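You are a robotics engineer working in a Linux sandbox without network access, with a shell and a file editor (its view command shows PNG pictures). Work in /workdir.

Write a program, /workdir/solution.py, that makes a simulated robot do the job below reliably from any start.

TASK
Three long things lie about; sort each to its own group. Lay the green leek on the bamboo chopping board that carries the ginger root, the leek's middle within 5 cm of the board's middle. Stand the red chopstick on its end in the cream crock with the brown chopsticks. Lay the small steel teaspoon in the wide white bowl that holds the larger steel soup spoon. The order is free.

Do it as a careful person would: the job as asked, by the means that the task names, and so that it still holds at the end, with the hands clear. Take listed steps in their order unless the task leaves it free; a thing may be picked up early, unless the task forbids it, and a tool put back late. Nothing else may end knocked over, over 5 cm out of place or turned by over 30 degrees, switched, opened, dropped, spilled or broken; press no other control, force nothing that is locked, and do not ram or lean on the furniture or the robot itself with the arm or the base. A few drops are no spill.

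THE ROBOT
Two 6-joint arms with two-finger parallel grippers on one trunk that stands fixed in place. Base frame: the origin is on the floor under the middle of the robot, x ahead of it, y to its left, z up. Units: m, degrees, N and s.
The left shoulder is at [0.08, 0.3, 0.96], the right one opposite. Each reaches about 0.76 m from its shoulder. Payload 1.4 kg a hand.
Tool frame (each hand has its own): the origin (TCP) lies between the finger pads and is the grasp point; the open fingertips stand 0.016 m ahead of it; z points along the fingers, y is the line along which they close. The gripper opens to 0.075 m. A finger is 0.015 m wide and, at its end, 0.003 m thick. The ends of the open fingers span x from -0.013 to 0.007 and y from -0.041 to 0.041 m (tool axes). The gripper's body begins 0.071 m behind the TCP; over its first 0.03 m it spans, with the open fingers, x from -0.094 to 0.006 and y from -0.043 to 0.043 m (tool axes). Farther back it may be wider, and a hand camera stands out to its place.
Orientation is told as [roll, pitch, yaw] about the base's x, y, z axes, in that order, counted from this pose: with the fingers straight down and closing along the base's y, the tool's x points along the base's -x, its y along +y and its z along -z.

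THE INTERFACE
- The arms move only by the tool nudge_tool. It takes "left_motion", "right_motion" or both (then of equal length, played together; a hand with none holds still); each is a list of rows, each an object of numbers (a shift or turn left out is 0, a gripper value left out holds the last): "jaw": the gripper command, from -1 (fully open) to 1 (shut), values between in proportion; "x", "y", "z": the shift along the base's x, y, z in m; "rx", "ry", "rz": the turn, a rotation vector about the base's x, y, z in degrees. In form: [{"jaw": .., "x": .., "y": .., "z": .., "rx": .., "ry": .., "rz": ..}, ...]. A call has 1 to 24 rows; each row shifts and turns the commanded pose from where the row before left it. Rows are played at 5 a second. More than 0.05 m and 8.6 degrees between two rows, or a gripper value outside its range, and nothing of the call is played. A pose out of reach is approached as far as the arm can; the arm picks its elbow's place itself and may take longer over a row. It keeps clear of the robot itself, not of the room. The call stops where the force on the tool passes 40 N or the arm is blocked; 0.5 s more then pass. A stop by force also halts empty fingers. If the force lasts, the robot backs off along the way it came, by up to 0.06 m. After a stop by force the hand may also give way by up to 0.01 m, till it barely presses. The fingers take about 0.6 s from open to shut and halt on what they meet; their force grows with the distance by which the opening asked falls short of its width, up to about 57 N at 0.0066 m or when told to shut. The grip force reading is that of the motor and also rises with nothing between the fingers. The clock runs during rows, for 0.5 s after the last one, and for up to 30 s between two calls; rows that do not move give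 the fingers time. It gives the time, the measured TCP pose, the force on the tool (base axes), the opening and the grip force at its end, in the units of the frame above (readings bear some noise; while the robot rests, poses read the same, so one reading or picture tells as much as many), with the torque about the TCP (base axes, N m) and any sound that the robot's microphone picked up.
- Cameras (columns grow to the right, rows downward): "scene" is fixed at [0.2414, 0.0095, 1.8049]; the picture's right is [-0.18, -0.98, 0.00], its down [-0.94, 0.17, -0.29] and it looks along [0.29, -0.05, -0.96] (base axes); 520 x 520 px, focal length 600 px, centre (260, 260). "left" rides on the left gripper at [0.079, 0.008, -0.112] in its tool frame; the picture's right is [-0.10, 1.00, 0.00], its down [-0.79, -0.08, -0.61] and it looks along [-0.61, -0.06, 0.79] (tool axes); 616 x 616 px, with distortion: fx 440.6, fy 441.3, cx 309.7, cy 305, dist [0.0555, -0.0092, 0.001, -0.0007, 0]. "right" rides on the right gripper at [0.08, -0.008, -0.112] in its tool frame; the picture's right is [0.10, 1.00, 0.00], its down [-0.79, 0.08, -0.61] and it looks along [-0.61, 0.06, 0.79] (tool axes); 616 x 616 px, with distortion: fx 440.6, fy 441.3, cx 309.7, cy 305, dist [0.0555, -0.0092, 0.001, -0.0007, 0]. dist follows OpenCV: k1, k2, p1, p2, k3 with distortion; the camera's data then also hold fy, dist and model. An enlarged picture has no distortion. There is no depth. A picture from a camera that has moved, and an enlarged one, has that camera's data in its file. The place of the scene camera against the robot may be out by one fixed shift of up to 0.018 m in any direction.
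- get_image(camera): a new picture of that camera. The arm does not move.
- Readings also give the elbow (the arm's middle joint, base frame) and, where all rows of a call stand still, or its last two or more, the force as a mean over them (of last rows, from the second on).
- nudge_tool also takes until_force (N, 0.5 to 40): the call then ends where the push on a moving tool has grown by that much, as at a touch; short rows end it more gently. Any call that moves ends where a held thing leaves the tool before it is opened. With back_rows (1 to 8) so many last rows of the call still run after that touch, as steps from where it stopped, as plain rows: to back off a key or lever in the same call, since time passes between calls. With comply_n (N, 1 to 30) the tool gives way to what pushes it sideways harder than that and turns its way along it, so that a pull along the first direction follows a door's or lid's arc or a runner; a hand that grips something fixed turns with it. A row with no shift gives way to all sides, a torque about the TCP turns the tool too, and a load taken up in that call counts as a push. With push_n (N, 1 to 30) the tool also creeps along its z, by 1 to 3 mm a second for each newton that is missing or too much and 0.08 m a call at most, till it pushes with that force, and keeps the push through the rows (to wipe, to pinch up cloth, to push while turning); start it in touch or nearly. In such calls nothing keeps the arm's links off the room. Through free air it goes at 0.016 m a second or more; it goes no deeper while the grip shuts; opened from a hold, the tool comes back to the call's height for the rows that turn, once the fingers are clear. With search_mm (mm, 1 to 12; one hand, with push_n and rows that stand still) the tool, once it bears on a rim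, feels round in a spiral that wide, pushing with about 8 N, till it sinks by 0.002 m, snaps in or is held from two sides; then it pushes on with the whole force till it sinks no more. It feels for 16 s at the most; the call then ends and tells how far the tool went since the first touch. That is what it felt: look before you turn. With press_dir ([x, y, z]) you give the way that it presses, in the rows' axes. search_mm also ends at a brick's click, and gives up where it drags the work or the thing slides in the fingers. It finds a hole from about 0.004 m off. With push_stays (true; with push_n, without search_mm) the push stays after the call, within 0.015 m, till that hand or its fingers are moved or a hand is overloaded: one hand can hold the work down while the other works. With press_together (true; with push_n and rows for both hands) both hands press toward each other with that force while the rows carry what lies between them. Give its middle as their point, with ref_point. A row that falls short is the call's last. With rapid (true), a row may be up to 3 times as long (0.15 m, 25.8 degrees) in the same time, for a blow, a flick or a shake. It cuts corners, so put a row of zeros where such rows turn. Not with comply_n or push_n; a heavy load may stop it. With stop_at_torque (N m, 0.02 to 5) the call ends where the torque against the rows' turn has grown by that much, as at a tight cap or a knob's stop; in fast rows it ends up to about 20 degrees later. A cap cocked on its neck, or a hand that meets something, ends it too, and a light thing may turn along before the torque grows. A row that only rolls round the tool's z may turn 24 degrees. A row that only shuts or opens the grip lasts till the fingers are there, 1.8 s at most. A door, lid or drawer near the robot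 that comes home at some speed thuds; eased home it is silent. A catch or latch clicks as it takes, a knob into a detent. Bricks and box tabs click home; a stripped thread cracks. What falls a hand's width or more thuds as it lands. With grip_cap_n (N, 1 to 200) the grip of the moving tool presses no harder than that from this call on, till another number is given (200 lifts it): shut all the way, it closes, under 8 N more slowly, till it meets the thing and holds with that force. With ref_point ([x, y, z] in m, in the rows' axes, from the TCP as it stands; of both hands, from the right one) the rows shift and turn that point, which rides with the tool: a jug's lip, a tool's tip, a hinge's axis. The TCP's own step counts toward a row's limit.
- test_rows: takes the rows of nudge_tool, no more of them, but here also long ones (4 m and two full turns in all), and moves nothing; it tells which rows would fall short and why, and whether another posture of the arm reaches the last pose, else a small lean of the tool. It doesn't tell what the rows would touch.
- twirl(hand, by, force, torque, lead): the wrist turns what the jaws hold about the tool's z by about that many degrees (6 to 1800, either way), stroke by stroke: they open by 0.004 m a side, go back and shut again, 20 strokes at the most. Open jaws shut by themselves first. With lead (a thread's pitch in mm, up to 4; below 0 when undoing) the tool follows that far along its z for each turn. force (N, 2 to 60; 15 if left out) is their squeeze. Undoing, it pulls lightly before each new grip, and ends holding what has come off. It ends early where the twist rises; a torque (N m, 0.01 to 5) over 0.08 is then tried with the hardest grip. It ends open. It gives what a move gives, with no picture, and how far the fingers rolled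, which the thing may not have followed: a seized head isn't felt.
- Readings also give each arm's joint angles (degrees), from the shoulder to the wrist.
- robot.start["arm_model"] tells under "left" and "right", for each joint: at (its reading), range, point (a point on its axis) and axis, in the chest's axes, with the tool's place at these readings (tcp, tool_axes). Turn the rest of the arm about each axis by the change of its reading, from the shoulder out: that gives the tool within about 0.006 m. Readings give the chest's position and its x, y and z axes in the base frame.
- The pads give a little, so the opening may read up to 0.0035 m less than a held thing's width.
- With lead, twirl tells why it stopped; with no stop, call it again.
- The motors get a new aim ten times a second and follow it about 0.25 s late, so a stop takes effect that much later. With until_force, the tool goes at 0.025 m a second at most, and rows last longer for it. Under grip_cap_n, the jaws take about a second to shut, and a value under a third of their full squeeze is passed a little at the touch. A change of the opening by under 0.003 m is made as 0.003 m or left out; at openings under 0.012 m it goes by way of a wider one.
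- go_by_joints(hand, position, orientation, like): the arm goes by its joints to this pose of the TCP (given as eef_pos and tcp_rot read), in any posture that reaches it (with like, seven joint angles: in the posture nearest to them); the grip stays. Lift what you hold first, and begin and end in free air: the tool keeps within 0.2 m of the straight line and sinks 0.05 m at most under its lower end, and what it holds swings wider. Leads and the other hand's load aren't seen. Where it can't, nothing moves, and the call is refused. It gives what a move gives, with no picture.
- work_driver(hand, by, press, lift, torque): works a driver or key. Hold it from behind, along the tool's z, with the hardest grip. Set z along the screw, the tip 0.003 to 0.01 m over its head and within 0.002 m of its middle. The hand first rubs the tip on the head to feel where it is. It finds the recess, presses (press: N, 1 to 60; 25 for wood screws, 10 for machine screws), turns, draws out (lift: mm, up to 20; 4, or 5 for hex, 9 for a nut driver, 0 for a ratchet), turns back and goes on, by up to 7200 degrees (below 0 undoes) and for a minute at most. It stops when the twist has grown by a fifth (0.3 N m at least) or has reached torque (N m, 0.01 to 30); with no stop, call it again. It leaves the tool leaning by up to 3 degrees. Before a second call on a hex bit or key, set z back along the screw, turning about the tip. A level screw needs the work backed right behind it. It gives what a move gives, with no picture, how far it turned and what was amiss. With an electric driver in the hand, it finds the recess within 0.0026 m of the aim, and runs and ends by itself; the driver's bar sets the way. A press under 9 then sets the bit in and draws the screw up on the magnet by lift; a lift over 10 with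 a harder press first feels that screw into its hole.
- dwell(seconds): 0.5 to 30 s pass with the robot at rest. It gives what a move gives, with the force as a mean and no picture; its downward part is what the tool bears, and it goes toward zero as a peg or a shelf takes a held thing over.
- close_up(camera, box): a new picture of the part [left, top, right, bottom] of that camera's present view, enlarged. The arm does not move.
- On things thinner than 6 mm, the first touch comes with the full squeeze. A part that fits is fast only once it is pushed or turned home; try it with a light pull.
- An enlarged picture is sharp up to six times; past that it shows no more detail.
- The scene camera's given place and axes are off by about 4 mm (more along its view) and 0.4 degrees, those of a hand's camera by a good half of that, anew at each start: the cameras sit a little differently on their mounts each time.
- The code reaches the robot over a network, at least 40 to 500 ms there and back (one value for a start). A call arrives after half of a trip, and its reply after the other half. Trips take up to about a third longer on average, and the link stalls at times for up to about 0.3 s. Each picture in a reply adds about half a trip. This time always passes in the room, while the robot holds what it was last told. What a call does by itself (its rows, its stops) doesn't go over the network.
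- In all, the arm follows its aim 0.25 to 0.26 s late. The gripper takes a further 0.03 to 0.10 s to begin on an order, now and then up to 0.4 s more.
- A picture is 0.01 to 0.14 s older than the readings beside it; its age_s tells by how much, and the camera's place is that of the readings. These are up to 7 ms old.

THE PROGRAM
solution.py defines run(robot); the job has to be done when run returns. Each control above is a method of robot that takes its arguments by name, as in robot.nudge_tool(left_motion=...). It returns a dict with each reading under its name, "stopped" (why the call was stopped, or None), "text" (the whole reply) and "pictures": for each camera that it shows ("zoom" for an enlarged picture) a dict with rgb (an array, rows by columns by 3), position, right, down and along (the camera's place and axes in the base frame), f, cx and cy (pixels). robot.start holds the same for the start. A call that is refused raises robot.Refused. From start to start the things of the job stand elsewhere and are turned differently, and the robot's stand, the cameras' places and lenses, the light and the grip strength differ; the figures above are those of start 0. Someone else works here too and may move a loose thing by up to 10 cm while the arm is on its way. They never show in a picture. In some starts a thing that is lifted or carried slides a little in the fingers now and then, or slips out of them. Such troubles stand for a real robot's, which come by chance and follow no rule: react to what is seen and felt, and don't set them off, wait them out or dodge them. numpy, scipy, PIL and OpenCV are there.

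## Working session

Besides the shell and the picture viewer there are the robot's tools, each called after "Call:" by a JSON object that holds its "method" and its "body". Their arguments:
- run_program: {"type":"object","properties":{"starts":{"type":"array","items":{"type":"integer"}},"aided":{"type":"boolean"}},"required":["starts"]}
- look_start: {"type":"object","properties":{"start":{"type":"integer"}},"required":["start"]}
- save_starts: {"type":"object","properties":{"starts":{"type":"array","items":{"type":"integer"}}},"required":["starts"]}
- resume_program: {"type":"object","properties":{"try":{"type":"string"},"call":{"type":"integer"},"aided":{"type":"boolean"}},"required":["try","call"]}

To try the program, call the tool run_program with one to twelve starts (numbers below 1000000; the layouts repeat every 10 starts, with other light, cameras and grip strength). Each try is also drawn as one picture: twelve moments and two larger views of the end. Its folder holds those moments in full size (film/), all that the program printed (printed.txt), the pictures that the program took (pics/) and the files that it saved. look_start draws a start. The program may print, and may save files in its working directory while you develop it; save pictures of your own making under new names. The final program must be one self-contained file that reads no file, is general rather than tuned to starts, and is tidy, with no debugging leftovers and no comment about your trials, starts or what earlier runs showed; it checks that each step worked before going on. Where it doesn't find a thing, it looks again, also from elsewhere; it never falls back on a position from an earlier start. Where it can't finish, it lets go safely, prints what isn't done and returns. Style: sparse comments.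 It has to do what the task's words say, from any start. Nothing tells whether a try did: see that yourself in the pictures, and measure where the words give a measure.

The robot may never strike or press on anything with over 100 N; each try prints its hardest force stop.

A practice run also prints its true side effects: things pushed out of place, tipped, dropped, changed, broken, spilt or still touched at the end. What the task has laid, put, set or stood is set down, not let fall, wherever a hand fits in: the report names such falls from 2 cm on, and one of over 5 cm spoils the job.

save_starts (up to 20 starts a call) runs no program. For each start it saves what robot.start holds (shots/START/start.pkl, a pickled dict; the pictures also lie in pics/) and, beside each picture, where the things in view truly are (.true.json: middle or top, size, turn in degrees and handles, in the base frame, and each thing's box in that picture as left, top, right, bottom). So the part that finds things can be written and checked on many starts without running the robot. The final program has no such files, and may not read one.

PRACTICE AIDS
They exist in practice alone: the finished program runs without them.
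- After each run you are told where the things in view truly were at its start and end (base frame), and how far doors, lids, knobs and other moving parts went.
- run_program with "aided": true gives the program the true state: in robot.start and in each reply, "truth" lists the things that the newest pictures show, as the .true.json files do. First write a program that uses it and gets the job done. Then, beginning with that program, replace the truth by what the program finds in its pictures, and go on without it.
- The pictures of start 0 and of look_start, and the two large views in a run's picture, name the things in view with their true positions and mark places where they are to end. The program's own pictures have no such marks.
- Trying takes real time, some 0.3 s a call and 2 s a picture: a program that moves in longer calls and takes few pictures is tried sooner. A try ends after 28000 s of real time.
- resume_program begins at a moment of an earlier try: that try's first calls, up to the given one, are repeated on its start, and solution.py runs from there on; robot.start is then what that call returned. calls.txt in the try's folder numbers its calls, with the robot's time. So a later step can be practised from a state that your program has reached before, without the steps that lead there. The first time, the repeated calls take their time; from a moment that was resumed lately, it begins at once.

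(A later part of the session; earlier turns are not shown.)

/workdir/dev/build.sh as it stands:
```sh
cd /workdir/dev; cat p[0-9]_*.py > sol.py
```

Call:
{"method": "run_program", "body": {"starts": [28,2211,33,1100], "aided": true}}

```text
start 28: the program ran to its end; ended at 331 s after 135 calls; force stops 0; side effects: none; picture: runs/024_start28/film.png
truly, at the start (base frame, m): leek middle [0.561, 0.186, 0.829], turned -90.0 degrees; bamboo chopping board middle [0.454, 0.245, 0.809], turned -90.0 degrees; bamboo chopstick middle [0.495, 0.04, 0.803], turned 0.0 degrees; crock top [0.67, 0.01, 0.81], turned -90.0 degrees; teaspoon middle [0.342, -0.027, 0.807], turned 163.0 degrees; noodle bowl middle [0.42, -0.17, 0.842], turned -90.0 degrees; ginger root middle [0.37, 0.37, 0.829], turned -90.0 degrees; soup spoon middle [0.396, -0.173, 0.889], turned -91.0 degrees; small rice bowl middle [0.627, 0.301, 0.828], turned -110.0 degrees; piece of raw pork middle [0.631, 0.302, 0.824]; tomato middle [0.606, -0.313, 0.826]; top drawer middle [0.518, -0.222, 0.678], slid to 0.0 (shut 0.0, open 0.475); kitchen scale tare button middle [0.628, -0.236, 0.819], slid to -0.0 (shut 0.0, open 0.002); lettuce leaf middle [0.53, 0.583, 0.714], turned 138.0 degrees; large soup bowl middle [0.759, 0.226, 0.855], turned 60.0 degrees; white china plate middle [0.762, 0.226, 0.823], turned -86.0 degrees
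truly, at the end (base frame, m): leek middle [0.561, 0.186, 0.829], turned -90.0 degrees; bamboo chopping board middle [0.454, 0.245, 0.809], turned -90.0 degrees; bamboo chopstick middle [0.495, 0.04, 0.803], turned 0.0 degrees; crock top [0.67, 0.01, 0.81], turned -90.0 degrees; teaspoon middle [0.437, -0.202, 0.847], turned 111.0 degrees; noodle bowl middle [0.422, -0.177, 0.842], turned -85.0 degrees; ginger root middle [0.37, 0.37, 0.829], turned -90.0 degrees; soup spoon middle [0.401, -0.182, 0.888], turned -87.0 degrees; garlic bulb middle [0.585, -0.485, 0.826], turned -70.0 degrees; lettuce leaf middle [0.53, 0.583, 0.714], turned 138.0 degrees; tomato middle [0.602, -0.412, 0.826]; lettuce leaf middle [0.525, 0.653, 0.698], turned 47.0 degrees; lettuce leaf middle [0.541, 0.592, 0.684], turned -43.0 degrees; lettuce leaf middle [0.564, 0.617, 0.714], turned -43.0 degrees
truly, parts that move: top drawer slides from 0 (shut) to 475 (open) mm: 0 at the start, 0 to 0 on the way, 0 at the end; kitchen scale tare button slides from 0 (shut) to 2 (open) mm: -0 at the start, -0 to -0 on the way, -0 at the end; second drawer slides from 0 (shut) to 475 (open) mm: 0 at the start, 0 to 0 on the way, 0 at the end
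prelude: teaspoon to (363.8 -94.8 807.0) h162.0 p0.0 r0 from the bowl [-51.  69.]

start 2211: the program ran to its end; ended at 228 s after 90 calls; force stops 0; side effects: none; picture: runs/024_start2211/film.png
truly, at the start (base frame, m): leek middle [0.561, 0.186, 0.829], turned -90.0 degrees; bamboo chopping board middle [0.454, 0.245, 0.809], turned -90.0 degrees; bamboo chopstick middle [0.495, 0.04, 0.803], turned 0.0 degrees; teaspoon middle [0.398, -0.006, 0.807], turned 8.0 degrees; noodle bowl middle [0.42, -0.17, 0.842], turned -90.0 degrees; ginger root middle [0.37, 0.37, 0.829], turned -90.0 degrees; soup spoon middle [0.396, -0.173, 0.889], turned -91.0 degrees; small rice bowl middle [0.627, 0.301, 0.828], turned -110.0 degrees; piece of raw pork middle [0.631, 0.302, 0.824]; tomato middle [0.606, -0.313, 0.826]; top drawer middle [0.518, -0.222, 0.678], slid to 0.0 (shut 0.0, open 0.475); tomato middle [0.602, -0.412, 0.826]; kitchen scale tare button middle [0.628, -0.236, 0.819], slid to -0.0 (shut 0.0, open 0.002); garlic bulb middle [0.585, -0.485, 0.826], turned -70.0 degrees; lettuce leaf middle [0.53, 0.583, 0.714], turned 138.0 degrees; large soup bowl middle [0.759, 0.226, 0.855], turned 60.0 degrees
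truly, at the end (base frame, m): leek middle [0.561, 0.186, 0.829], turned -90.0 degrees; bamboo chopping board middle [0.454, 0.245, 0.809], turned -90.0 degrees; bamboo chopstick middle [0.495, 0.04, 0.803], turned 0.0 degrees; teaspoon middle [0.426, -0.141, 0.847], turned -87.0 degrees; noodle bowl middle [0.42, -0.17, 0.842], turned -90.0 degrees; ginger root middle [0.37, 0.37, 0.829], turned -90.0 degrees; soup spoon middle [0.396, -0.173, 0.889], turned -91.0 degrees; garlic bulb middle [0.585, -0.485, 0.826], turned -70.0 degrees; tomato middle [0.602, -0.412, 0.826]
truly, parts that move: top drawer slides from 0 (shut) to 475 (open) mm: 0 at the start, 0 to 0 on the way, 0 at the end; kitchen scale tare button slides from 0 (shut) to 2 (open) mm: -0 at the start, -0 to -0 on the way, -0 at the end; second drawer slides from 0 (shut) to 475 (open) mm: 0 at the start, 0 to 0 on the way, 0 at the end

start 33: the program ran to its end; ended at 605 s after 214 calls; force stops 0; side effects: none; picture: runs/024_start33/film.png
truly, at the start (base frame, m): leek middle [0.611, 0.186, 0.829], turned -90.0 degrees; bamboo chopping board middle [0.504, 0.245, 0.809], turned -90.0 degrees; bamboo chopstick middle [0.545, 0.04, 0.803], turned 0.0 degrees; crock top [0.72, 0.01, 0.81], turned -90.0 degrees; teaspoon middle [0.431, -0.021, 0.807], turned 23.0 degrees; noodle bowl middle [0.47, -0.17, 0.842], turned -90.0 degrees; ginger root middle [0.42, 0.37, 0.829], turned -90.0 degrees; scrap of leek skin middle [0.34, 0.223, 0.801], turned -85.0 degrees; soup spoon middle [0.446, -0.173, 0.889], turned -91.0 degrees; small rice bowl middle [0.677, 0.301, 0.828], turned -110.0 degrees; piece of raw pork middle [0.681, 0.302, 0.824]; top drawer middle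 [0.568, -0.222, 0.678], slid to 0.0 (shut 0.0, open 0.475); tomato middle [0.656, -0.313, 0.826]; tomato middle [0.652, -0.412, 0.826]; lettuce leaf middle [0.58, 0.583, 0.714], turned 138.0 degrees; garlic bulb middle [0.635, -0.485, 0.826], turned -70.0 degrees
truly, at the end (base frame, m): leek middle [0.611, 0.186, 0.829], turned -90.0 degrees; bamboo chopping board middle [0.504, 0.245, 0.809], turned -90.0 degrees; bamboo chopstick middle [0.545, 0.04, 0.803], turned 0.0 degrees; crock top [0.72, 0.01, 0.81], turned -90.0 degrees; teaspoon middle [0.49, -0.154, 0.848], turned -96.0 degrees; noodle bowl middle [0.478, -0.181, 0.842], turned -82.0 degrees; ginger root middle [0.42, 0.37, 0.829], turned -90.0 degrees; soup spoon middle [0.467, -0.187, 0.884], turned -90.0 degrees; garlic bulb middle [0.635, -0.485, 0.826], turned -70.0 degrees; lettuce leaf middle [0.58, 0.583, 0.714], turned 138.0 degrees
truly, parts that move: top drawer slides from 0 (shut) to 475 (open) mm: 0 at the start, 0 to 0 on the way, 0 at the end; kitchen scale tare button slides from 0 (shut) to 2 (open) mm: -0 at the start, -0 to -0 on the way, -0 at the end; salt jar lid turns from 0 (shut) to 85 (open) degrees: -0 at the start, -0 to -0 on the way, -0 at the end; second drawer slides from 0 (shut) to 475 (open) mm: 0 at the start, 0 to 0 on the way, 0 at the end
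prelude: teaspoon to (419.8 -119.0 807.0) h13.9 p0.0 r0 from the bowl [-39.  59.]
the fingers missed the teaspoon

start 1100: the program ran to its end; ended at 301 s after 128 calls; force stops 0; side effects: none; picture: runs/024_start1100/film.png
truly, at the start (base frame, m): leek middle [0.611, 0.136, 0.829], turned -90.0 degrees; bamboo chopping board middle [0.504, 0.195, 0.809], turned -90.0 degrees; bamboo chopstick middle [0.545, -0.01, 0.803], turned 0.0 degrees; teaspoon middle [0.475, -0.069, 0.807], turned -155.0 degrees; noodle bowl middle [0.47, -0.22, 0.842], turned -90.0 degrees; ginger root middle [0.42, 0.32, 0.829], turned -90.0 degrees; soup spoon middle [0.446, -0.223, 0.889], turned -91.0 degrees; small rice bowl middle [0.677, 0.251, 0.828], turned -110.0 degrees; piece of raw pork middle [0.681, 0.252, 0.824]; top drawer middle [0.568, -0.272, 0.678], slid to 0.0 (shut 0.0, open 0.475); lettuce leaf middle [0.58, 0.533, 0.714], turned 138.0 degrees; tomato middle [0.656, -0.363, 0.826]; lettuce leaf middle [0.591, 0.542, 0.684], turned -43.0 degrees; kitchen scale tare button middle [0.678, -0.286, 0.819], slid to -0.0 (shut 0.0, open 0.002); lettuce leaf middle [0.614, 0.567, 0.714], turned -43.0 degrees; lettuce leaf middle [0.615, 0.566, 0.698], turned -133.0 degrees
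truly, at the end (base frame, m): leek middle [0.611, 0.136, 0.829], turned -90.0 degrees; bamboo chopping board middle [0.504, 0.195, 0.809], turned -90.0 degrees; bamboo chopstick middle [0.545, -0.01, 0.803], turned 0.0 degrees; teaspoon middle [0.472, -0.195, 0.847], turned -92.0 degrees; noodle bowl middle [0.471, -0.222, 0.842], turned -92.0 degrees; ginger root middle [0.42, 0.32, 0.829], turned -90.0 degrees; soup spoon middle [0.449, -0.225, 0.888], turned -91.0 degrees; garlic bulb middle [0.635, -0.535, 0.826], turned -70.0 degrees
truly, parts that move: top drawer slides from 0 (shut) to 475 (open) mm: 0 at the start, 0 to 0 on the way, 0 at the end; kitchen scale tare button slides from 0 (shut) to 2 (open) mm: -0 at the start, -0 to -0 on the way, -0 at the end; oil jug lid turns from 0 (shut) to 85 (open) degrees: -0 at the start, -0 to -0 on the way, -0 at the end; salt jar lid turns from 0 (shut) to 85 (open) degrees: -0 at the start, -0 to -0 on the way, -0 at the end; second drawer slides from 0 (shut) to 475 (open) mm: 0 at the start, 0 to 0 on the way, 0 at the end
prelude: teaspoon to (482.8 -144.5 807.0) h-148.3 p0.0 r0 from the bowl [15. 85.]
```

```bash
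cd /workdir/dev; for s in 28 33; do echo == $s; sed -n '/PRELUDE OVER/,$p' ../runs/024_start$s/log.txt | grep -E "PRINT|^pick|^draw|teaspoon|in_bowl True|released|jaw1|odle bowl|soup spoon" | grep -v "^sort\|^need" | cut -c1-170; done
```

```text
== 28
  #42 pic scene TRUE teaspoon [365, -97, 807] y162.0 t18; odle bowl [422, -177, 842] y-85.0 t0; oup spoon [401, -182, 888] y-86.0 t20
    fit soup spoon 0.70 (395.6 -177.1 888.0) h-84.7 p0.0 r0
    fit teaspoon 0.52 (271.1 -42.5 807.0) h-38.1 p0.0 r0
    fit teaspoon near 0.51 d(0.8 -0.4 0.0) h0.5 p0.0 r0
    fit teaspoon 0.49 FAIL (359.3 -88.4 807.0) h161.2 p0.0 r0
    fit teaspoon 0.79 (358.6 -88.9 807.0) h161.5 p0.0 r0
    fit teaspoon near 0.80 d(1.5 -0.2 0.0) h-1.0 p0.0 r0
draw teaspoon 
pick right teaspoon
    fit teaspoon near 0.68 d(-0.9 -0.2 0.0) h2.2 p0.0 r0
    fit teaspoon near 0.83 d(-1.6 -0.5 0.0) h-2.3 p0.0 r0
  #72 t197 r n4 d(0 0 0) jaw1.00 -> (365.8 -92.2 817.1) F[0, 1, 4] w5.7 g31 
  #73 pic right TRUE teaspoon [366, -96, 807] y161.0 t19
  #81 pic scene TRUE teaspoon [365, -32, 807] y160.0 t18
    fit soup spoon 0.70 (395.6 -177.1 888.0) h-84.6 p0.0 r0
    fit teaspoon 0.61 (359.4 -23.1 807.0) h158.6 p0.0 r0
    fit teaspoon near 0.63 d(-0.7 0.1 0.0) h0.6 p0.0 r0
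pick right teaspoon
    fit teaspoon near 0.71 d(0.1 -1.4 0.0) h-1.7 p0.0 r0
    fit teaspoon near 0.74 d(-0.2 -0.1 0.0) h0.2 p0.0 r0
  #99 t265 r n4 d(0 0 0) jaw1.00 -> (373.6 -28.3 817.5) F[1, 2, 6] w5.7 g32 
  #100 pic right TRUE teaspoon [368, -29, 807] y159.0 t18
  #103 pic right TRUE teaspoon [451, -166, 946] y101.0 t9
    released at (447.2 -162.9 866.4) h99.8 p-0.0 r0
  #110 pic scene TRUE teaspoon [437, -202, 847] y111.0 t34; oup spoon [401, -182, 888] y-87.0 t20
    fit soup spoon 0.68 (395.6 -177.1 888.0) h-84.7 p0.0 r0
    fit teaspoon 0.45 FAIL (703.5 300.6 807.0) h83.0 p0.0 r0
    in_bowl True
    fit soup spoon 0.68 (395.6 -177.1 888.0) h-84.7 p0.0 r0
    in_bowl True
== 33
  #42 pic scene TRUE teaspoon [429, -112, 807] y14.0 t0; odle bowl [471, -171, 842] y-88.0 t0; oup spoon [448, -176, 889] y-89.0 t9
    fit soup spoon 0.71 (437.3 -185.1 888.0) h-87.9 p0.0 r0
    fit teaspoon 0.48 FAIL (320.1 18.8 807.0) h97.2 p0.0 r0
    fit teaspoon 0.57 (417.9 -118.7 807.0) h8.4 p0.0 r0
    fit teaspoon near 0.62 d(-0.3 -0.2 0.0) h4.6 p0.0 r0
    fit teaspoon 0.61 (421.2 -119.0 807.0) h10.0 p0.0 r0
    fit teaspoon near 0.67 d(-1.9 0.5 0.0) h4.0 p0.0 r0
draw teaspoon 
pick left teaspoon
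    fit teaspoon near 0.80 d(-2.3 0.6 0.0) h-1.0 p0.0 r0
    fit teaspoon near 0.72 d(0.8 0.6 0.0) h0.1 p0.0 r0
  #72 t200 l n4 d(0 0 0) jaw1.00 -> (377.7 -135.5 832.9) F[-2, 4, 3] w0.0 g30 
PRINT the fingers missed the teaspoon
  #77 pic scene TRUE teaspoon [432, -116, 807] y16.0 t13; odle bowl [477, -180, 842] y-81.0 t0; oup spoon [460, -185, 887] y-86.0 t18
    fit soup spoon 0.65 (449.3 -194.9 888.0) h-83.9 p0.0 r0
    fit teaspoon 0.48 FAIL (320.1 18.9 807.0) h97.1 p0.0 r0
    fit teaspoon 0.52 (421.6 -124.5 807.0) h12.5 p0.0 r0
    fit teaspoon near 0.52 d(-0.1 3.4 0.0) h0.7 p0.0 r0
    fit teaspoon 0.58 (424.4 -123.7 807.0) h13.0 p0.0 r0
    fit teaspoon near 0.54 d(7.6 3.4 0.0) h4.1 p0.0 r0
    fit teaspoon 0.52 (313.5 -198.9 807.0) h-99.7 p0.0 r0
    fit teaspoon 0.40 FAIL (286.4 -235.2 807.0) h-49.4 p0.0 r0
    fit teaspoon 0.52 (768.1 167.1 807.0) h125.3 p0.0 r0
    fit teaspoon 0.48 FAIL (293.3 -90.3 807.0) h73.9 p0.0 r0
    fit teaspoon 0.56 (423.0 -124.7 807.0) h12.7 p0.0 r0
    fit teaspoon 0.44 FAIL (421.8 -118.7 807.0) h-153.9 p0.0 r0
    fit teaspoon 0.46 FAIL (712.0 229.3 807.0) h-27.2 p0.0 r0
    fit teaspoon 0.39 FAIL (634.2 -398.6 807.0) h-162.9 p0.0 r0
draw teaspoon 
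pick left teaspoon
    fit teaspoon near 0.46 FAIL d(-7.9 -0.5 0.0) h-3.3 p0.0 r0
    fit teaspoon near 0.60 d(-3.3 -1.8 0.0) h4.2 p0.0 r0
  #143 t447 l n4 d(0 0 0) jaw1.00 -> (425.4 -124.0 834.6) F[0, 1, 2] w2.0 g29 
  #144 pic left TRUE teaspoon [434, -123, 809] y32.0 t42; odle bowl [478, -181, 842] y-82.0 t0; oup spoon [467, -187, 884] y-90.0 t14
  #152 pic scene TRUE teaspoon [369, -65, 806] y30.0 t18
    fit soup spoon 0.64 (456.8 -195.5 888.0) h-87.9 p0.0 r0
    fit teaspoon 0.71 (357.7 -70.9 807.0) h29.5 p0.0 r0
    fit teaspoon near 0.72 d(0.4 0.6 0.0) h-0.2 p0.0 r0
pick right teaspoon
    fit teaspoon near 0.69 d(0.6 -0.3 0.0) h0.5 p0.0 r0
    fit teaspoon near 0.80 d(3.7 -0.8 0.0) h-0.8 p0.0 r0
  #170 t509 r n4 d(0 0 0) jaw1.00 -> (353.3 -76.9 817.1) F[-2, -2, 4] w2.1 g29 
  #171 pic right TRUE teaspoon [367, -62, 809] y40.0 t83
  #175 pic right TRUE teaspoon [513, -167, 950] y-72.0 t108
    released at (500.9 -173.9 869.7) h-80.2 p15.9 r14
  #183 pic scene TRUE teaspoon [490, -154, 848] y-96.0 t43; oup spoon [467, -187, 884] y-90.0 t15
    fit soup spoon 0.66 (456.9 -195.9 888.0) h-88.1 p0.0 r0
    fit teaspoon 0.48 FAIL (320.1 18.8 807.0) h97.4 p0.0 r0
    fit teaspoon 0.40 FAIL (624.1 -504.4 807.0) h107.5 p0.0 r0
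    in_bowl True
    fit soup spoon 0.66 (456.9 -195.9 888.0) h-88.1 p0.0 r0
    in_bowl True
```

```bash
cd /workdir/dev; sh build.sh; cp sol.py ../solution.py; cd ..; python -B -c "import solution"; awk 'length>120' solution.py; md5sum solution.py
```

```text
50e599ba31a4cb2ee32b90c0d15b3147  solution.py
```

Call:
{"method": "run_program", "body": {"starts": [20130,31241,42352,53463,64574,75685,86796,97807,108918,119029], "aided": false}}

```text
start 20130: the program ran to its end; ended at 347 s after 156 calls; force stops 0; side effects: none; picture: runs/025_start20130/film.png
truly, at the start (base frame, m): leek middle [0.611, 0.136, 0.829], turned -90.0 degrees; bamboo chopping board middle [0.504, 0.195, 0.809], turned -90.0 degrees; bamboo chopstick middle [0.545, -0.01, 0.803], turned 0.0 degrees; teaspoon middle [0.475, -0.069, 0.807], turned -155.0 degrees; noodle bowl middle [0.47, -0.22, 0.842], turned -90.0 degrees; ginger root middle [0.42, 0.32, 0.829], turned -90.0 degrees; soup spoon middle [0.446, -0.223, 0.889], turned -91.0 degrees; small rice bowl middle [0.677, 0.251, 0.828], turned -110.0 degrees; piece of raw pork middle [0.681, 0.252, 0.824]; top drawer middle [0.568, -0.272, 0.678], slid to 0.0 (shut 0.0, open 0.475); lettuce leaf middle [0.58, 0.533, 0.714], turned 138.0 degrees; tomato middle [0.656, -0.363, 0.826]; lettuce leaf middle [0.591, 0.542, 0.684], turned -43.0 degrees; kitchen scale tare button middle [0.678, -0.286, 0.819], slid to -0.0 (shut 0.0, open 0.002); lettuce leaf middle [0.614, 0.567, 0.714], turned -43.0 degrees; tomato middle [0.652, -0.462, 0.826]
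truly, at the end (base frame, m): leek middle [0.506, 0.193, 0.829], turned -91.0 degrees; bamboo chopping board middle [0.504, 0.196, 0.809], turned -90.0 degrees; bamboo chopstick middle [0.681, -0.049, 0.928], turned -160.0 degrees; teaspoon middle [0.48, -0.193, 0.848], turned -97.0 degrees; noodle bowl middle [0.47, -0.22, 0.842], turned -90.0 degrees; ginger root middle [0.42, 0.32, 0.829], turned -90.0 degrees; soup spoon middle [0.446, -0.223, 0.889], turned -91.0 degrees; garlic bulb middle [0.635, -0.535, 0.826], turned -70.0 degrees; lettuce leaf middle [0.58, 0.533, 0.714], turned 138.0 degrees
truly, parts that move: top drawer slides from 0 (shut) to 475 (open) mm: 0 at the start, 0 to 0 on the way, 0 at the end; kitchen scale tare button slides from 0 (shut) to 2 (open) mm: -0 at the start, -0 to -0 on the way, -0 at the end

start 31241: the program ran to its end; ended at 477 s after 211 calls; force stops 0; side effects: none; picture: runs/025_start31241/film.png
truly, at the start (base frame, m): leek middle [0.561, 0.186, 0.829], turned -90.0 degrees; bamboo chopping board middle [0.454, 0.245, 0.809], turned -90.0 degrees; bamboo chopstick middle [0.495, 0.04, 0.803], turned 0.0 degrees; crock top [0.67, 0.01, 0.81], turned -90.0 degrees; teaspoon middle [0.398, -0.006, 0.807], turned 8.0 degrees; noodle bowl middle [0.42, -0.17, 0.842], turned -90.0 degrees; ginger root middle [0.37, 0.37, 0.829], turned -90.0 degrees; soup spoon middle [0.396, -0.173, 0.889], turned -91.0 degrees; small rice bowl middle [0.627, 0.301, 0.828], turned -110.0 degrees; piece of raw pork middle [0.631, 0.302, 0.824]; tomato middle [0.606, -0.313, 0.826]; top drawer middle [0.518, -0.222, 0.678], slid to 0.0 (shut 0.0, open 0.475); tomato middle [0.602, -0.412, 0.826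]; kitchen scale tare button middle [0.628, -0.236, 0.819], slid to -0.0 (shut 0.0, open 0.002); garlic bulb middle [0.585, -0.485, 0.826], turned -70.0 degrees; lettuce leaf middle [0.53, 0.583, 0.714], turned 138.0 degrees
truly, at the end (base frame, m): leek middle [0.453, 0.241, 0.829], turned -91.0 degrees; bamboo chopping board middle [0.454, 0.245, 0.809], turned -90.0 degrees; bamboo chopstick middle [0.634, 0.026, 0.927], turned 154.0 degrees; crock top [0.67, 0.01, 0.81], turned -90.0 degrees; teaspoon middle [0.423, -0.142, 0.847], turned -89.0 degrees; noodle bowl middle [0.42, -0.17, 0.842], turned -90.0 degrees; ginger root middle [0.37, 0.37, 0.829], turned -90.0 degrees; soup spoon middle [0.396, -0.173, 0.889], turned -91.0 degrees; garlic bulb middle [0.585, -0.485, 0.826], turned -70.0 degrees; lettuce leaf middle [0.53, 0.583, 0.714], turned 138.0 degrees; tomato middle [0.602, -0.412, 0.826]; lettuce leaf middle [0.525, 0.653, 0.698], turned 47.0 degrees; lettuce leaf middle [0.541, 0.592, 0.684], turned -43.0 degrees; lettuce leaf middle [0.564, 0.617, 0.714], turned -43.0 degrees
truly, parts that move: top drawer slides from 0 (shut) to 475 (open) mm: 0 at the start, 0 to 0 on the way, 0 at the end; kitchen scale tare button slides from 0 (shut) to 2 (open) mm: -0 at the start, -0 to -0 on the way, -0 at the end; salt jar lid turns from 0 (shut) to 85 (open) degrees: -0 at the start, -0 to -0 on the way, -0 at the end; oil jug lid turns from 0 (shut) to 85 (open) degrees: -0 at the start, -0 to -0 on the way, -0 at the end
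the teaspoon is not where it was

start 42352: the program ran to its end; ended at 349 s after 156 calls; force stops 0; side effects: none; picture: runs/025_start42352/film.png
truly, at the start (base frame, m): leek middle [0.611, 0.136, 0.829], turned -90.0 degrees; bamboo chopping board middle [0.504, 0.195, 0.809], turned -90.0 degrees; bamboo chopstick middle [0.545, -0.01, 0.803], turned 0.0 degrees; teaspoon middle [0.466, -0.074, 0.807], turned 15.0 degrees; noodle bowl middle [0.47, -0.22, 0.842], turned -90.0 degrees; ginger root middle [0.42, 0.32, 0.829], turned -90.0 degrees; soup spoon middle [0.446, -0.223, 0.889], turned -91.0 degrees; small rice bowl middle [0.677, 0.251, 0.828], turned -110.0 degrees; piece of raw pork middle [0.681, 0.252, 0.824]; top drawer middle [0.568, -0.272, 0.678], slid to 0.0 (shut 0.0, open 0.475); lettuce leaf middle [0.58, 0.533, 0.714], turned 138.0 degrees; tomato middle [0.656, -0.363, 0.826]; lettuce leaf middle [0.591, 0.542, 0.684], turned -43.0 degrees; kitchen scale tare button middle [0.678, -0.286, 0.819], slid to -0.0 (shut 0.0, open 0.002); lettuce leaf middle [0.614, 0.567, 0.714], turned -43.0 degrees; lettuce leaf middle [0.615, 0.566, 0.698], turned -133.0 degrees
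truly, at the end (base frame, m): leek middle [0.506, 0.197, 0.829], turned -91.0 degrees; bamboo chopping board middle [0.504, 0.195, 0.809], turned -90.0 degrees; bamboo chopstick middle [0.686, -0.059, 0.928], turned -150.0 degrees; teaspoon middle [0.494, -0.216, 0.864], turned 100.0 degrees; noodle bowl middle [0.47, -0.22, 0.842], turned -90.0 degrees; ginger root middle [0.42, 0.32, 0.829], turned -90.0 degrees; soup spoon middle [0.446, -0.223, 0.889], turned -91.0 degrees
truly, parts that move: top drawer slides from 0 (shut) to 475 (open) mm: 0 at the start, 0 to 0 on the way, 0 at the end; kitchen scale tare button slides from 0 (shut) to 2 (open) mm: -0 at the start, -0 to -0 on the way, -0 at the end; salt jar lid turns from 0 (shut) to 85 (open) degrees: -0 at the start, -0 to -0 on the way, -0 at the end

start 53463: the program ran to its end; ended at 324 s after 156 calls; force stops 0; side effects: none; picture: runs/025_start53463/film.png
truly, at the start (base frame, m): leek middle [0.611, 0.186, 0.829], turned -90.0 degrees; bamboo chopping board middle [0.504, 0.245, 0.809], turned -90.0 degrees; bamboo chopstick middle [0.545, 0.04, 0.803], turned 0.0 degrees; crock top [0.72, 0.01, 0.81], turned -90.0 degrees; teaspoon middle [0.431, -0.021, 0.807], turned 23.0 degrees; noodle bowl middle [0.47, -0.17, 0.842], turned -90.0 degrees; ginger root middle [0.42, 0.37, 0.829], turned -90.0 degrees; scrap of leek skin middle [0.34, 0.223, 0.801], turned -85.0 degrees; soup spoon middle [0.446, -0.173, 0.889], turned -91.0 degrees; small rice bowl middle [0.677, 0.301, 0.828], turned -110.0 degrees; piece of raw pork middle [0.681, 0.302, 0.824]; top drawer middle [0.568, -0.222, 0.678], slid to 0.0 (shut 0.0, open 0.475); tomato middle [0.656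, -0.313, 0.826]; tomato middle [0.652, -0.412, 0.826]; lettuce leaf middle [0.58, 0.583, 0.714], turned 138.0 degrees; kitchen scale tare button middle [0.678, -0.236, 0.819], slid to -0.0 (shut 0.0, open 0.002)
truly, at the end (base frame, m): leek middle [0.507, 0.243, 0.829], turned -91.0 degrees; bamboo chopping board middle [0.504, 0.245, 0.809], turned -90.0 degrees; bamboo chopstick middle [0.682, 0.021, 0.927], turned 157.0 degrees; crock top [0.72, 0.01, 0.81], turned -90.0 degrees; teaspoon middle [0.479, -0.196, 0.847], turned 108.0 degrees; noodle bowl middle [0.47, -0.17, 0.842], turned -90.0 degrees; ginger root middle [0.42, 0.37, 0.829], turned -90.0 degrees; soup spoon middle [0.446, -0.173, 0.889], turned -91.0 degrees; lettuce leaf middle [0.58, 0.583, 0.714], turned 138.0 degrees; garlic bulb middle [0.635, -0.485, 0.826], turned -70.0 degrees
truly, parts that move: top drawer slides from 0 (shut) to 475 (open) mm: 0 at the start, 0 to 0 on the way, 0 at the end; kitchen scale tare button slides from 0 (shut) to 2 (open) mm: -0 at the start, -0 to -0 on the way, -0 at the end; oil jug lid turns from 0 (shut) to 85 (open) degrees: -0 at the start, -0 to -0 on the way, -0 at the end

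start 64574: the program ran to its end; ended at 293 s after 146 calls; force stops 0; side effects: none; picture: runs/025_start64574/film.png
truly, at the start (base frame, m): leek middle [0.524, 0.078, 0.829], turned -91.0 degrees; bamboo chopping board middle [0.418, 0.139, 0.809], turned -91.0 degrees; bamboo chopstick middle [0.495, -0.06, 0.803], turned 0.0 degrees; crock top [0.67, -0.09, 0.81], turned -90.0 degrees; teaspoon middle [0.354, -0.123, 0.807], turned 12.0 degrees; noodle bowl middle [0.42, -0.27, 0.842], turned -90.0 degrees; ginger root middle [0.337, 0.265, 0.829], turned -91.0 degrees; soup spoon middle [0.396, -0.273, 0.889], turned -91.0 degrees; small rice bowl middle [0.627, 0.201, 0.828], turned -110.0 degrees; piece of raw pork middle [0.631, 0.202, 0.824]; lettuce leaf middle [0.53, 0.483, 0.714], turned 138.0 degrees; top drawer middle [0.518, -0.322, 0.678], slid to 0.0 (shut 0.0, open 0.475); lettuce leaf middle [0.541, 0.492, 0.684], turned -43.0 degrees; lettuce leaf middle [0.564, 0.517, 0.714], turned -43.0 degrees; lettuce leaf middle [0.604, 0.48, 0.698], turned 47.0 degrees; yellow draining basket middle [0.565, 0.517, 0.689], turned -43.0 degrees
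truly, at the end (base frame, m): leek middle [0.423, 0.136, 0.829], turned -92.0 degrees; bamboo chopping board middle [0.418, 0.139, 0.809], turned -91.0 degrees; bamboo chopstick middle [0.632, -0.101, 0.927], turned -168.0 degrees; crock top [0.67, -0.09, 0.81], turned -90.0 degrees; teaspoon middle [0.423, -0.242, 0.847], turned -87.0 degrees; noodle bowl middle [0.42, -0.27, 0.842], turned -90.0 degrees; soup spoon middle [0.396, -0.273, 0.889], turned -91.0 degrees; ginger root middle [0.337, 0.265, 0.829], turned -91.0 degrees; garlic bulb middle [0.585, -0.585, 0.826], turned -70.0 degrees; tomato middle [0.602, -0.512, 0.826]; tomato middle [0.606, -0.413, 0.826]
truly, parts that move: top drawer slides from 0 (shut) to 475 (open) mm: 0 at the start, 0 to 0 on the way, 0 at the end; kitchen scale tare button slides from 0 (shut) to 2 (open) mm: -0 at the start, -0 to -0 on the way, -0 at the end

start 75685: the program ran to its end; ended at 427 s after 188 calls; force stops 0; side effects: none; picture: runs/025_start75685/film.png
truly, at the start (base frame, m): leek middle [0.561, 0.136, 0.829], turned -90.0 degrees; bamboo chopping board middle [0.454, 0.195, 0.809], turned -90.0 degrees; bamboo chopstick middle [0.495, -0.01, 0.803], turned 0.0 degrees; crock top [0.67, -0.04, 0.81], turned -90.0 degrees; teaspoon middle [0.402, -0.081, 0.807], turned -176.0 degrees; noodle bowl middle [0.42, -0.22, 0.842], turned -90.0 degrees; ginger root middle [0.37, 0.32, 0.829], turned -90.0 degrees; soup spoon middle [0.396, -0.223, 0.889], turned -91.0 degrees; small rice bowl middle [0.627, 0.251, 0.828], turned -110.0 degrees; piece of raw pork middle [0.631, 0.252, 0.824]; top drawer middle [0.518, -0.272, 0.678], slid to 0.0 (shut 0.0, open 0.475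); tomato middle [0.606, -0.363, 0.826]; lettuce leaf middle [0.53, 0.533, 0.714], turned 138.0 degrees; kitchen scale tare button middle [0.628, -0.286, 0.819], slid to -0.0 (shut 0.0, open 0.002); tomato middle [0.602, -0.462, 0.826]; lettuce leaf middle [0.541, 0.542, 0.684], turned -43.0 degrees
truly, at the end (base frame, m): leek middle [0.455, 0.195, 0.829], turned -91.0 degrees; bamboo chopping board middle [0.454, 0.195, 0.809], turned -90.0 degrees; bamboo chopstick middle [0.633, -0.053, 0.927], turned -163.0 degrees; crock top [0.67, -0.04, 0.81], turned -90.0 degrees; teaspoon middle [0.434, -0.245, 0.847], turned 110.0 degrees; noodle bowl middle [0.42, -0.22, 0.842], turned -90.0 degrees; ginger root middle [0.37, 0.32, 0.829], turned -90.0 degrees; soup spoon middle [0.396, -0.223, 0.889], turned -91.0 degrees; garlic bulb middle [0.585, -0.535, 0.826], turned -70.0 degrees; lettuce leaf middle [0.53, 0.533, 0.714], turned 138.0 degrees; tomato middle [0.602, -0.462, 0.826]
truly, parts that move: top drawer slides from 0 (shut) to 475 (open) mm: 0 at the start, 0 to 0 on the way, 0 at the end; kitchen scale tare button slides from 0 (shut) to 2 (open) mm: -0 at the start, -0 to -0 on the way, -0 at the end
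the teaspoon slipped out of the fingers

start 86796: the program ran to its end; ended at 337 s after 150 calls; force stops 0; side effects: none; picture: runs/025_start86796/film.png
truly, at the start (base frame, m): leek middle [0.561, 0.136, 0.829], turned -90.0 degrees; bamboo chopping board middle [0.454, 0.195, 0.809], turned -90.0 degrees; bamboo chopstick middle [0.495, -0.01, 0.803], turned 0.0 degrees; crock top [0.67, -0.04, 0.81], turned -90.0 degrees; teaspoon middle [0.36, -0.056, 0.807], turned -10.0 degrees; noodle bowl middle [0.42, -0.22, 0.842], turned -90.0 degrees; ginger root middle [0.37, 0.32, 0.829], turned -90.0 degrees; soup spoon middle [0.396, -0.223, 0.889], turned -91.0 degrees; small rice bowl middle [0.627, 0.251, 0.828], turned -110.0 degrees; piece of raw pork middle [0.631, 0.252, 0.824]; top drawer middle [0.518, -0.272, 0.678], slid to 0.0 (shut 0.0, open 0.475); tomato middle [0.606, -0.363, 0.826]; lettuce leaf middle [0.53, 0.533, 0.714], turned 138.0 degrees; kitchen scale tare button middle [0.628, -0.286, 0.819], slid to -0.0 (shut 0.0, open 0.002); tomato middle [0.602, -0.462, 0.826]; lettuce leaf middle [0.541, 0.542, 0.684], turned -43.0 degrees
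truly, at the end (base frame, m): leek middle [0.457, 0.192, 0.829], turned -92.0 degrees; bamboo chopping board middle [0.454, 0.195, 0.809], turned -90.0 degrees; bamboo chopstick middle [0.633, -0.052, 0.928], turned -158.0 degrees; crock top [0.67, -0.04, 0.81], turned -90.0 degrees; teaspoon middle [0.419, -0.192, 0.847], turned -91.0 degrees; noodle bowl middle [0.42, -0.22, 0.842], turned -90.0 degrees; ginger root middle [0.37, 0.32, 0.829], turned -90.0 degrees; soup spoon middle [0.396, -0.223, 0.889], turned -91.0 degrees; garlic bulb middle [0.585, -0.535, 0.826], turned -70.0 degrees; lettuce leaf middle [0.53, 0.533, 0.714], turned 138.0 degrees; tomato middle [0.602, -0.462, 0.826]; lettuce leaf middle [0.564, 0.567, 0.714], turned -43.0 degrees; lettuce leaf middle [0.541, 0.542, 0.684], turned -43.0 degrees
truly, parts that move: top drawer slides from 0 (shut) to 475 (open) mm: 0 at the start, 0 to 0 on the way, 0 at the end; kitchen scale tare button slides from 0 (shut) to 2 (open) mm: -0 at the start, -0 to -0 on the way, -0 at the end

start 97807: the program ran to its end; ended at 466 s after 182 calls; force stops 0; side effects: none; picture: runs/025_start97807/film.png
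truly, at the start (base frame, m): leek middle [0.561, 0.086, 0.829], turned -90.0 degrees; bamboo chopping board middle [0.454, 0.145, 0.809], turned -90.0 degrees; bamboo chopstick middle [0.495, -0.06, 0.803], turned 0.0 degrees; teaspoon middle [0.401, -0.146, 0.807], turned 180.0 degrees; noodle bowl middle [0.42, -0.27, 0.842], turned -90.0 degrees; ginger root middle [0.37, 0.27, 0.829], turned -90.0 degrees; soup spoon middle [0.396, -0.273, 0.889], turned -91.0 degrees; small rice bowl middle [0.627, 0.201, 0.828], turned -110.0 degrees; piece of raw pork middle [0.631, 0.202, 0.824]; lettuce leaf middle [0.53, 0.483, 0.714], turned 138.0 degrees; top drawer middle [0.518, -0.322, 0.678], slid to 0.0 (shut 0.0, open 0.475); lettuce leaf middle [0.541, 0.492, 0.684], turned -43.0 degrees; lettuce leaf middle [0.564, 0.517, 0.714], turned -43.0 degrees; lettuce leaf middle [0.604, 0.48, 0.698], turned 47.0 degrees; yellow draining basket middle [0.565, 0.517, 0.689], turned -43.0 degrees; lettuce leaf middle [0.546, 0.497, 0.649], turned -43.0 degrees
truly, at the end (base frame, m): leek middle [0.454, 0.143, 0.829], turned -91.0 degrees; bamboo chopping board middle [0.454, 0.145, 0.809], turned -90.0 degrees; bamboo chopstick middle [0.632, -0.1, 0.927], turned -167.0 degrees; teaspoon middle [0.449, -0.287, 0.849], turned 127.0 degrees; noodle bowl middle [0.42, -0.27, 0.842], turned -90.0 degrees; soup spoon middle [0.396, -0.273, 0.889], turned -91.0 degrees; ginger root middle [0.37, 0.27, 0.829], turned -90.0 degrees; garlic bulb middle [0.585, -0.585, 0.826], turned -70.0 degrees; tomato middle [0.602, -0.512, 0.826]; lettuce leaf middle [0.53, 0.483, 0.714], turned 138.0 degrees; lettuce leaf middle [0.525, 0.553, 0.698], turned 47.0 degrees; tomato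 middle [0.606, -0.413, 0.826]; lettuce leaf middle [0.564, 0.517, 0.714], turned -43.0 degrees
truly, parts that move: top drawer slides from 0 (shut) to 475 (open) mm: 0 at the start, 0 to 0 on the way, 0 at the end; kitchen scale tare button slides from 0 (shut) to 2 (open) mm: -0 at the start, -0 to -0 on the way, -0 at the end
the fingers missed the teaspoon

start 108918: the program ran to its end; ended at 509 s after 203 calls; force stops 0; side effects: none; picture: runs/025_start108918/film.png
truly, at the start (base frame, m): leek middle [0.561, 0.186, 0.829], turned -90.0 degrees; bamboo chopping board middle [0.454, 0.245, 0.809], turned -90.0 degrees; bamboo chopstick middle [0.495, 0.04, 0.803], turned 0.0 degrees; crock top [0.67, 0.01, 0.81], turned -90.0 degrees; teaspoon middle [0.342, -0.027, 0.807], turned 163.0 degrees; noodle bowl middle [0.42, -0.17, 0.842], turned -90.0 degrees; ginger root middle [0.37, 0.37, 0.829], turned -90.0 degrees; soup spoon middle [0.396, -0.173, 0.889], turned -91.0 degrees; small rice bowl middle [0.627, 0.301, 0.828], turned -110.0 degrees; piece of raw pork middle [0.631, 0.302, 0.824]; tomato middle [0.606, -0.313, 0.826]; top drawer middle [0.518, -0.222, 0.678], slid to 0.0 (shut 0.0, open 0.475); kitchen scale tare button middle [0.628, -0.236, 0.819], slid to -0.0 (shut 0.0, open 0.002); lettuce leaf middle [0.53, 0.583, 0.714], turned 138.0 degrees; large soup bowl middle [0.759, 0.226, 0.855], turned 60.0 degrees; white china plate middle [0.762, 0.226, 0.823], turned -86.0 degrees
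truly, at the end (base frame, m): leek middle [0.454, 0.245, 0.829], turned -92.0 degrees; bamboo chopping board middle [0.454, 0.245, 0.809], turned -90.0 degrees; bamboo chopstick middle [0.633, 0.022, 0.927], turned 154.0 degrees; teaspoon middle [0.445, -0.166, 0.864], turned 100.0 degrees; noodle bowl middle [0.42, -0.17, 0.842], turned -90.0 degrees; ginger root middle [0.37, 0.37, 0.829], turned -90.0 degrees; garlic bulb middle [0.585, -0.485, 0.826], turned -70.0 degrees; soup spoon middle [0.396, -0.173, 0.889], turned -91.0 degrees; lettuce leaf middle [0.53, 0.583, 0.714], turned 138.0 degrees; lettuce leaf middle [0.525, 0.653, 0.698], turned 47.0 degrees
truly, parts that move: top drawer slides from 0 (shut) to 475 (open) mm: 0 at the start, 0 to 0 on the way, 0 at the end; kitchen scale tare button slides from 0 (shut) to 2 (open) mm: -0 at the start, -0 to -0 on the way, -0 at the end; salt jar lid turns from 0 (shut) to 85 (open) degrees: -0 at the start, -0 to -0 on the way, -0 at the end; oil jug lid turns from 0 (shut) to 85 (open) degrees: -0 at the start, -0 to -0 on the way, -0 at the end

start 119029: the program ran to its end; ended at 457 s after 187 calls; force stops 0; side effects: none; picture: runs/025_start119029/film.png
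truly, at the start (base frame, m): leek middle [0.611, 0.136, 0.829], turned -90.0 degrees; bamboo chopping board middle [0.504, 0.195, 0.809], turned -90.0 degrees; bamboo chopstick middle [0.545, -0.01, 0.803], turned 0.0 degrees; crock top [0.72, -0.04, 0.81], turned -90.0 degrees; teaspoon middle [0.476, -0.082, 0.807], turned -6.0 degrees; noodle bowl middle [0.47, -0.22, 0.842], turned -90.0 degrees; ginger root middle [0.42, 0.32, 0.829], turned -90.0 degrees; soup spoon middle [0.446, -0.223, 0.889], turned -91.0 degrees; scrap of leek skin middle [0.34, 0.173, 0.801], turned -85.0 degrees; small rice bowl middle [0.677, 0.251, 0.828], turned -110.0 degrees; piece of raw pork middle [0.681, 0.252, 0.824]; top drawer middle [0.568, -0.272, 0.678], slid to 0.0 (shut 0.0, open 0.475); lettuce leaf middle [0.58, 0.533, 0.714], turned 138.0 degrees; tomato middle [0.656, -0.363, 0.826]; lettuce leaf middle [0.591, 0.542, 0.684], turned -43.0 degrees; kitchen scale tare button middle [0.678, -0.286, 0.819], slid to -0.0 (shut 0.0, open 0.002)
truly, at the end (base frame, m): leek middle [0.511, 0.195, 0.829], turned -92.0 degrees; bamboo chopping board middle [0.504, 0.195, 0.809], turned -90.0 degrees; bamboo chopstick middle [0.688, -0.063, 0.928], turned -143.0 degrees; crock top [0.72, -0.04, 0.81], turned -90.0 degrees; teaspoon middle [0.493, -0.238, 0.848], turned 125.0 degrees; noodle bowl middle [0.47, -0.22, 0.842], turned -90.0 degrees; ginger root middle [0.42, 0.32, 0.829], turned -90.0 degrees; soup spoon middle [0.446, -0.223, 0.889], turned -91.0 degrees; lettuce leaf middle [0.58, 0.533, 0.714], turned 138.0 degrees
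truly, parts that move: top drawer slides from 0 (shut) to 475 (open) mm: 0 at the start, 0 to 0 on the way, 0 at the end; kitchen scale tare button slides from 0 (shut) to 2 (open) mm: -0 at the start, -0 to -0 on the way, -0 at the end; salt jar lid turns from 0 (shut) to 85 (open) degrees: -0 at the start, -0 to -0 on the way, -0 at the end
the leek slipped out of the fingers
```

```bash
cd /workdir; md5sum solution.py dev/sol.py; wc -l solution.py; python -m py_compile solution.py && echo ok; ls runs | grep '^025'; for d in runs/025_*; do echo "== $d"; cat $d/printed.txt | head -20; done; grep -nE "truth|open\(|pickle|imwrite|np\.save|np\.load" solution.py
```

```text
50e599ba31a4cb2ee32b90c0d15b3147  solution.py
50e599ba31a4cb2ee32b90c0d15b3147  dev/sol.py
1375 solution.py
ok
025_start108918
025_start119029
025_start20130
025_start31241
025_start42352
025_start53463
025_start64574
025_start75685
025_start86796
025_start97807
== runs/025_start108918
== runs/025_start119029
the leek slipped out of the fingers
== runs/025_start20130
== runs/025_start31241
the teaspoon is not where it was
== runs/025_start42352
== runs/025_start53463
== runs/025_start64574
== runs/025_start75685
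the teaspoon slipped out of the fingers
== runs/025_start86796
== runs/025_start97807
the fingers missed the teaspoon
799:    def open(self, width):
1014:            arm.open(WIDEST)
1046:        arm.open(how.opening)
1058:            arm.open(how.opening)
1086:        arm.open(arm.width + 0.016)
1146:        arm.open(HANDLING[kind].opening)
1248:            watcher.open(WIDEST)
```

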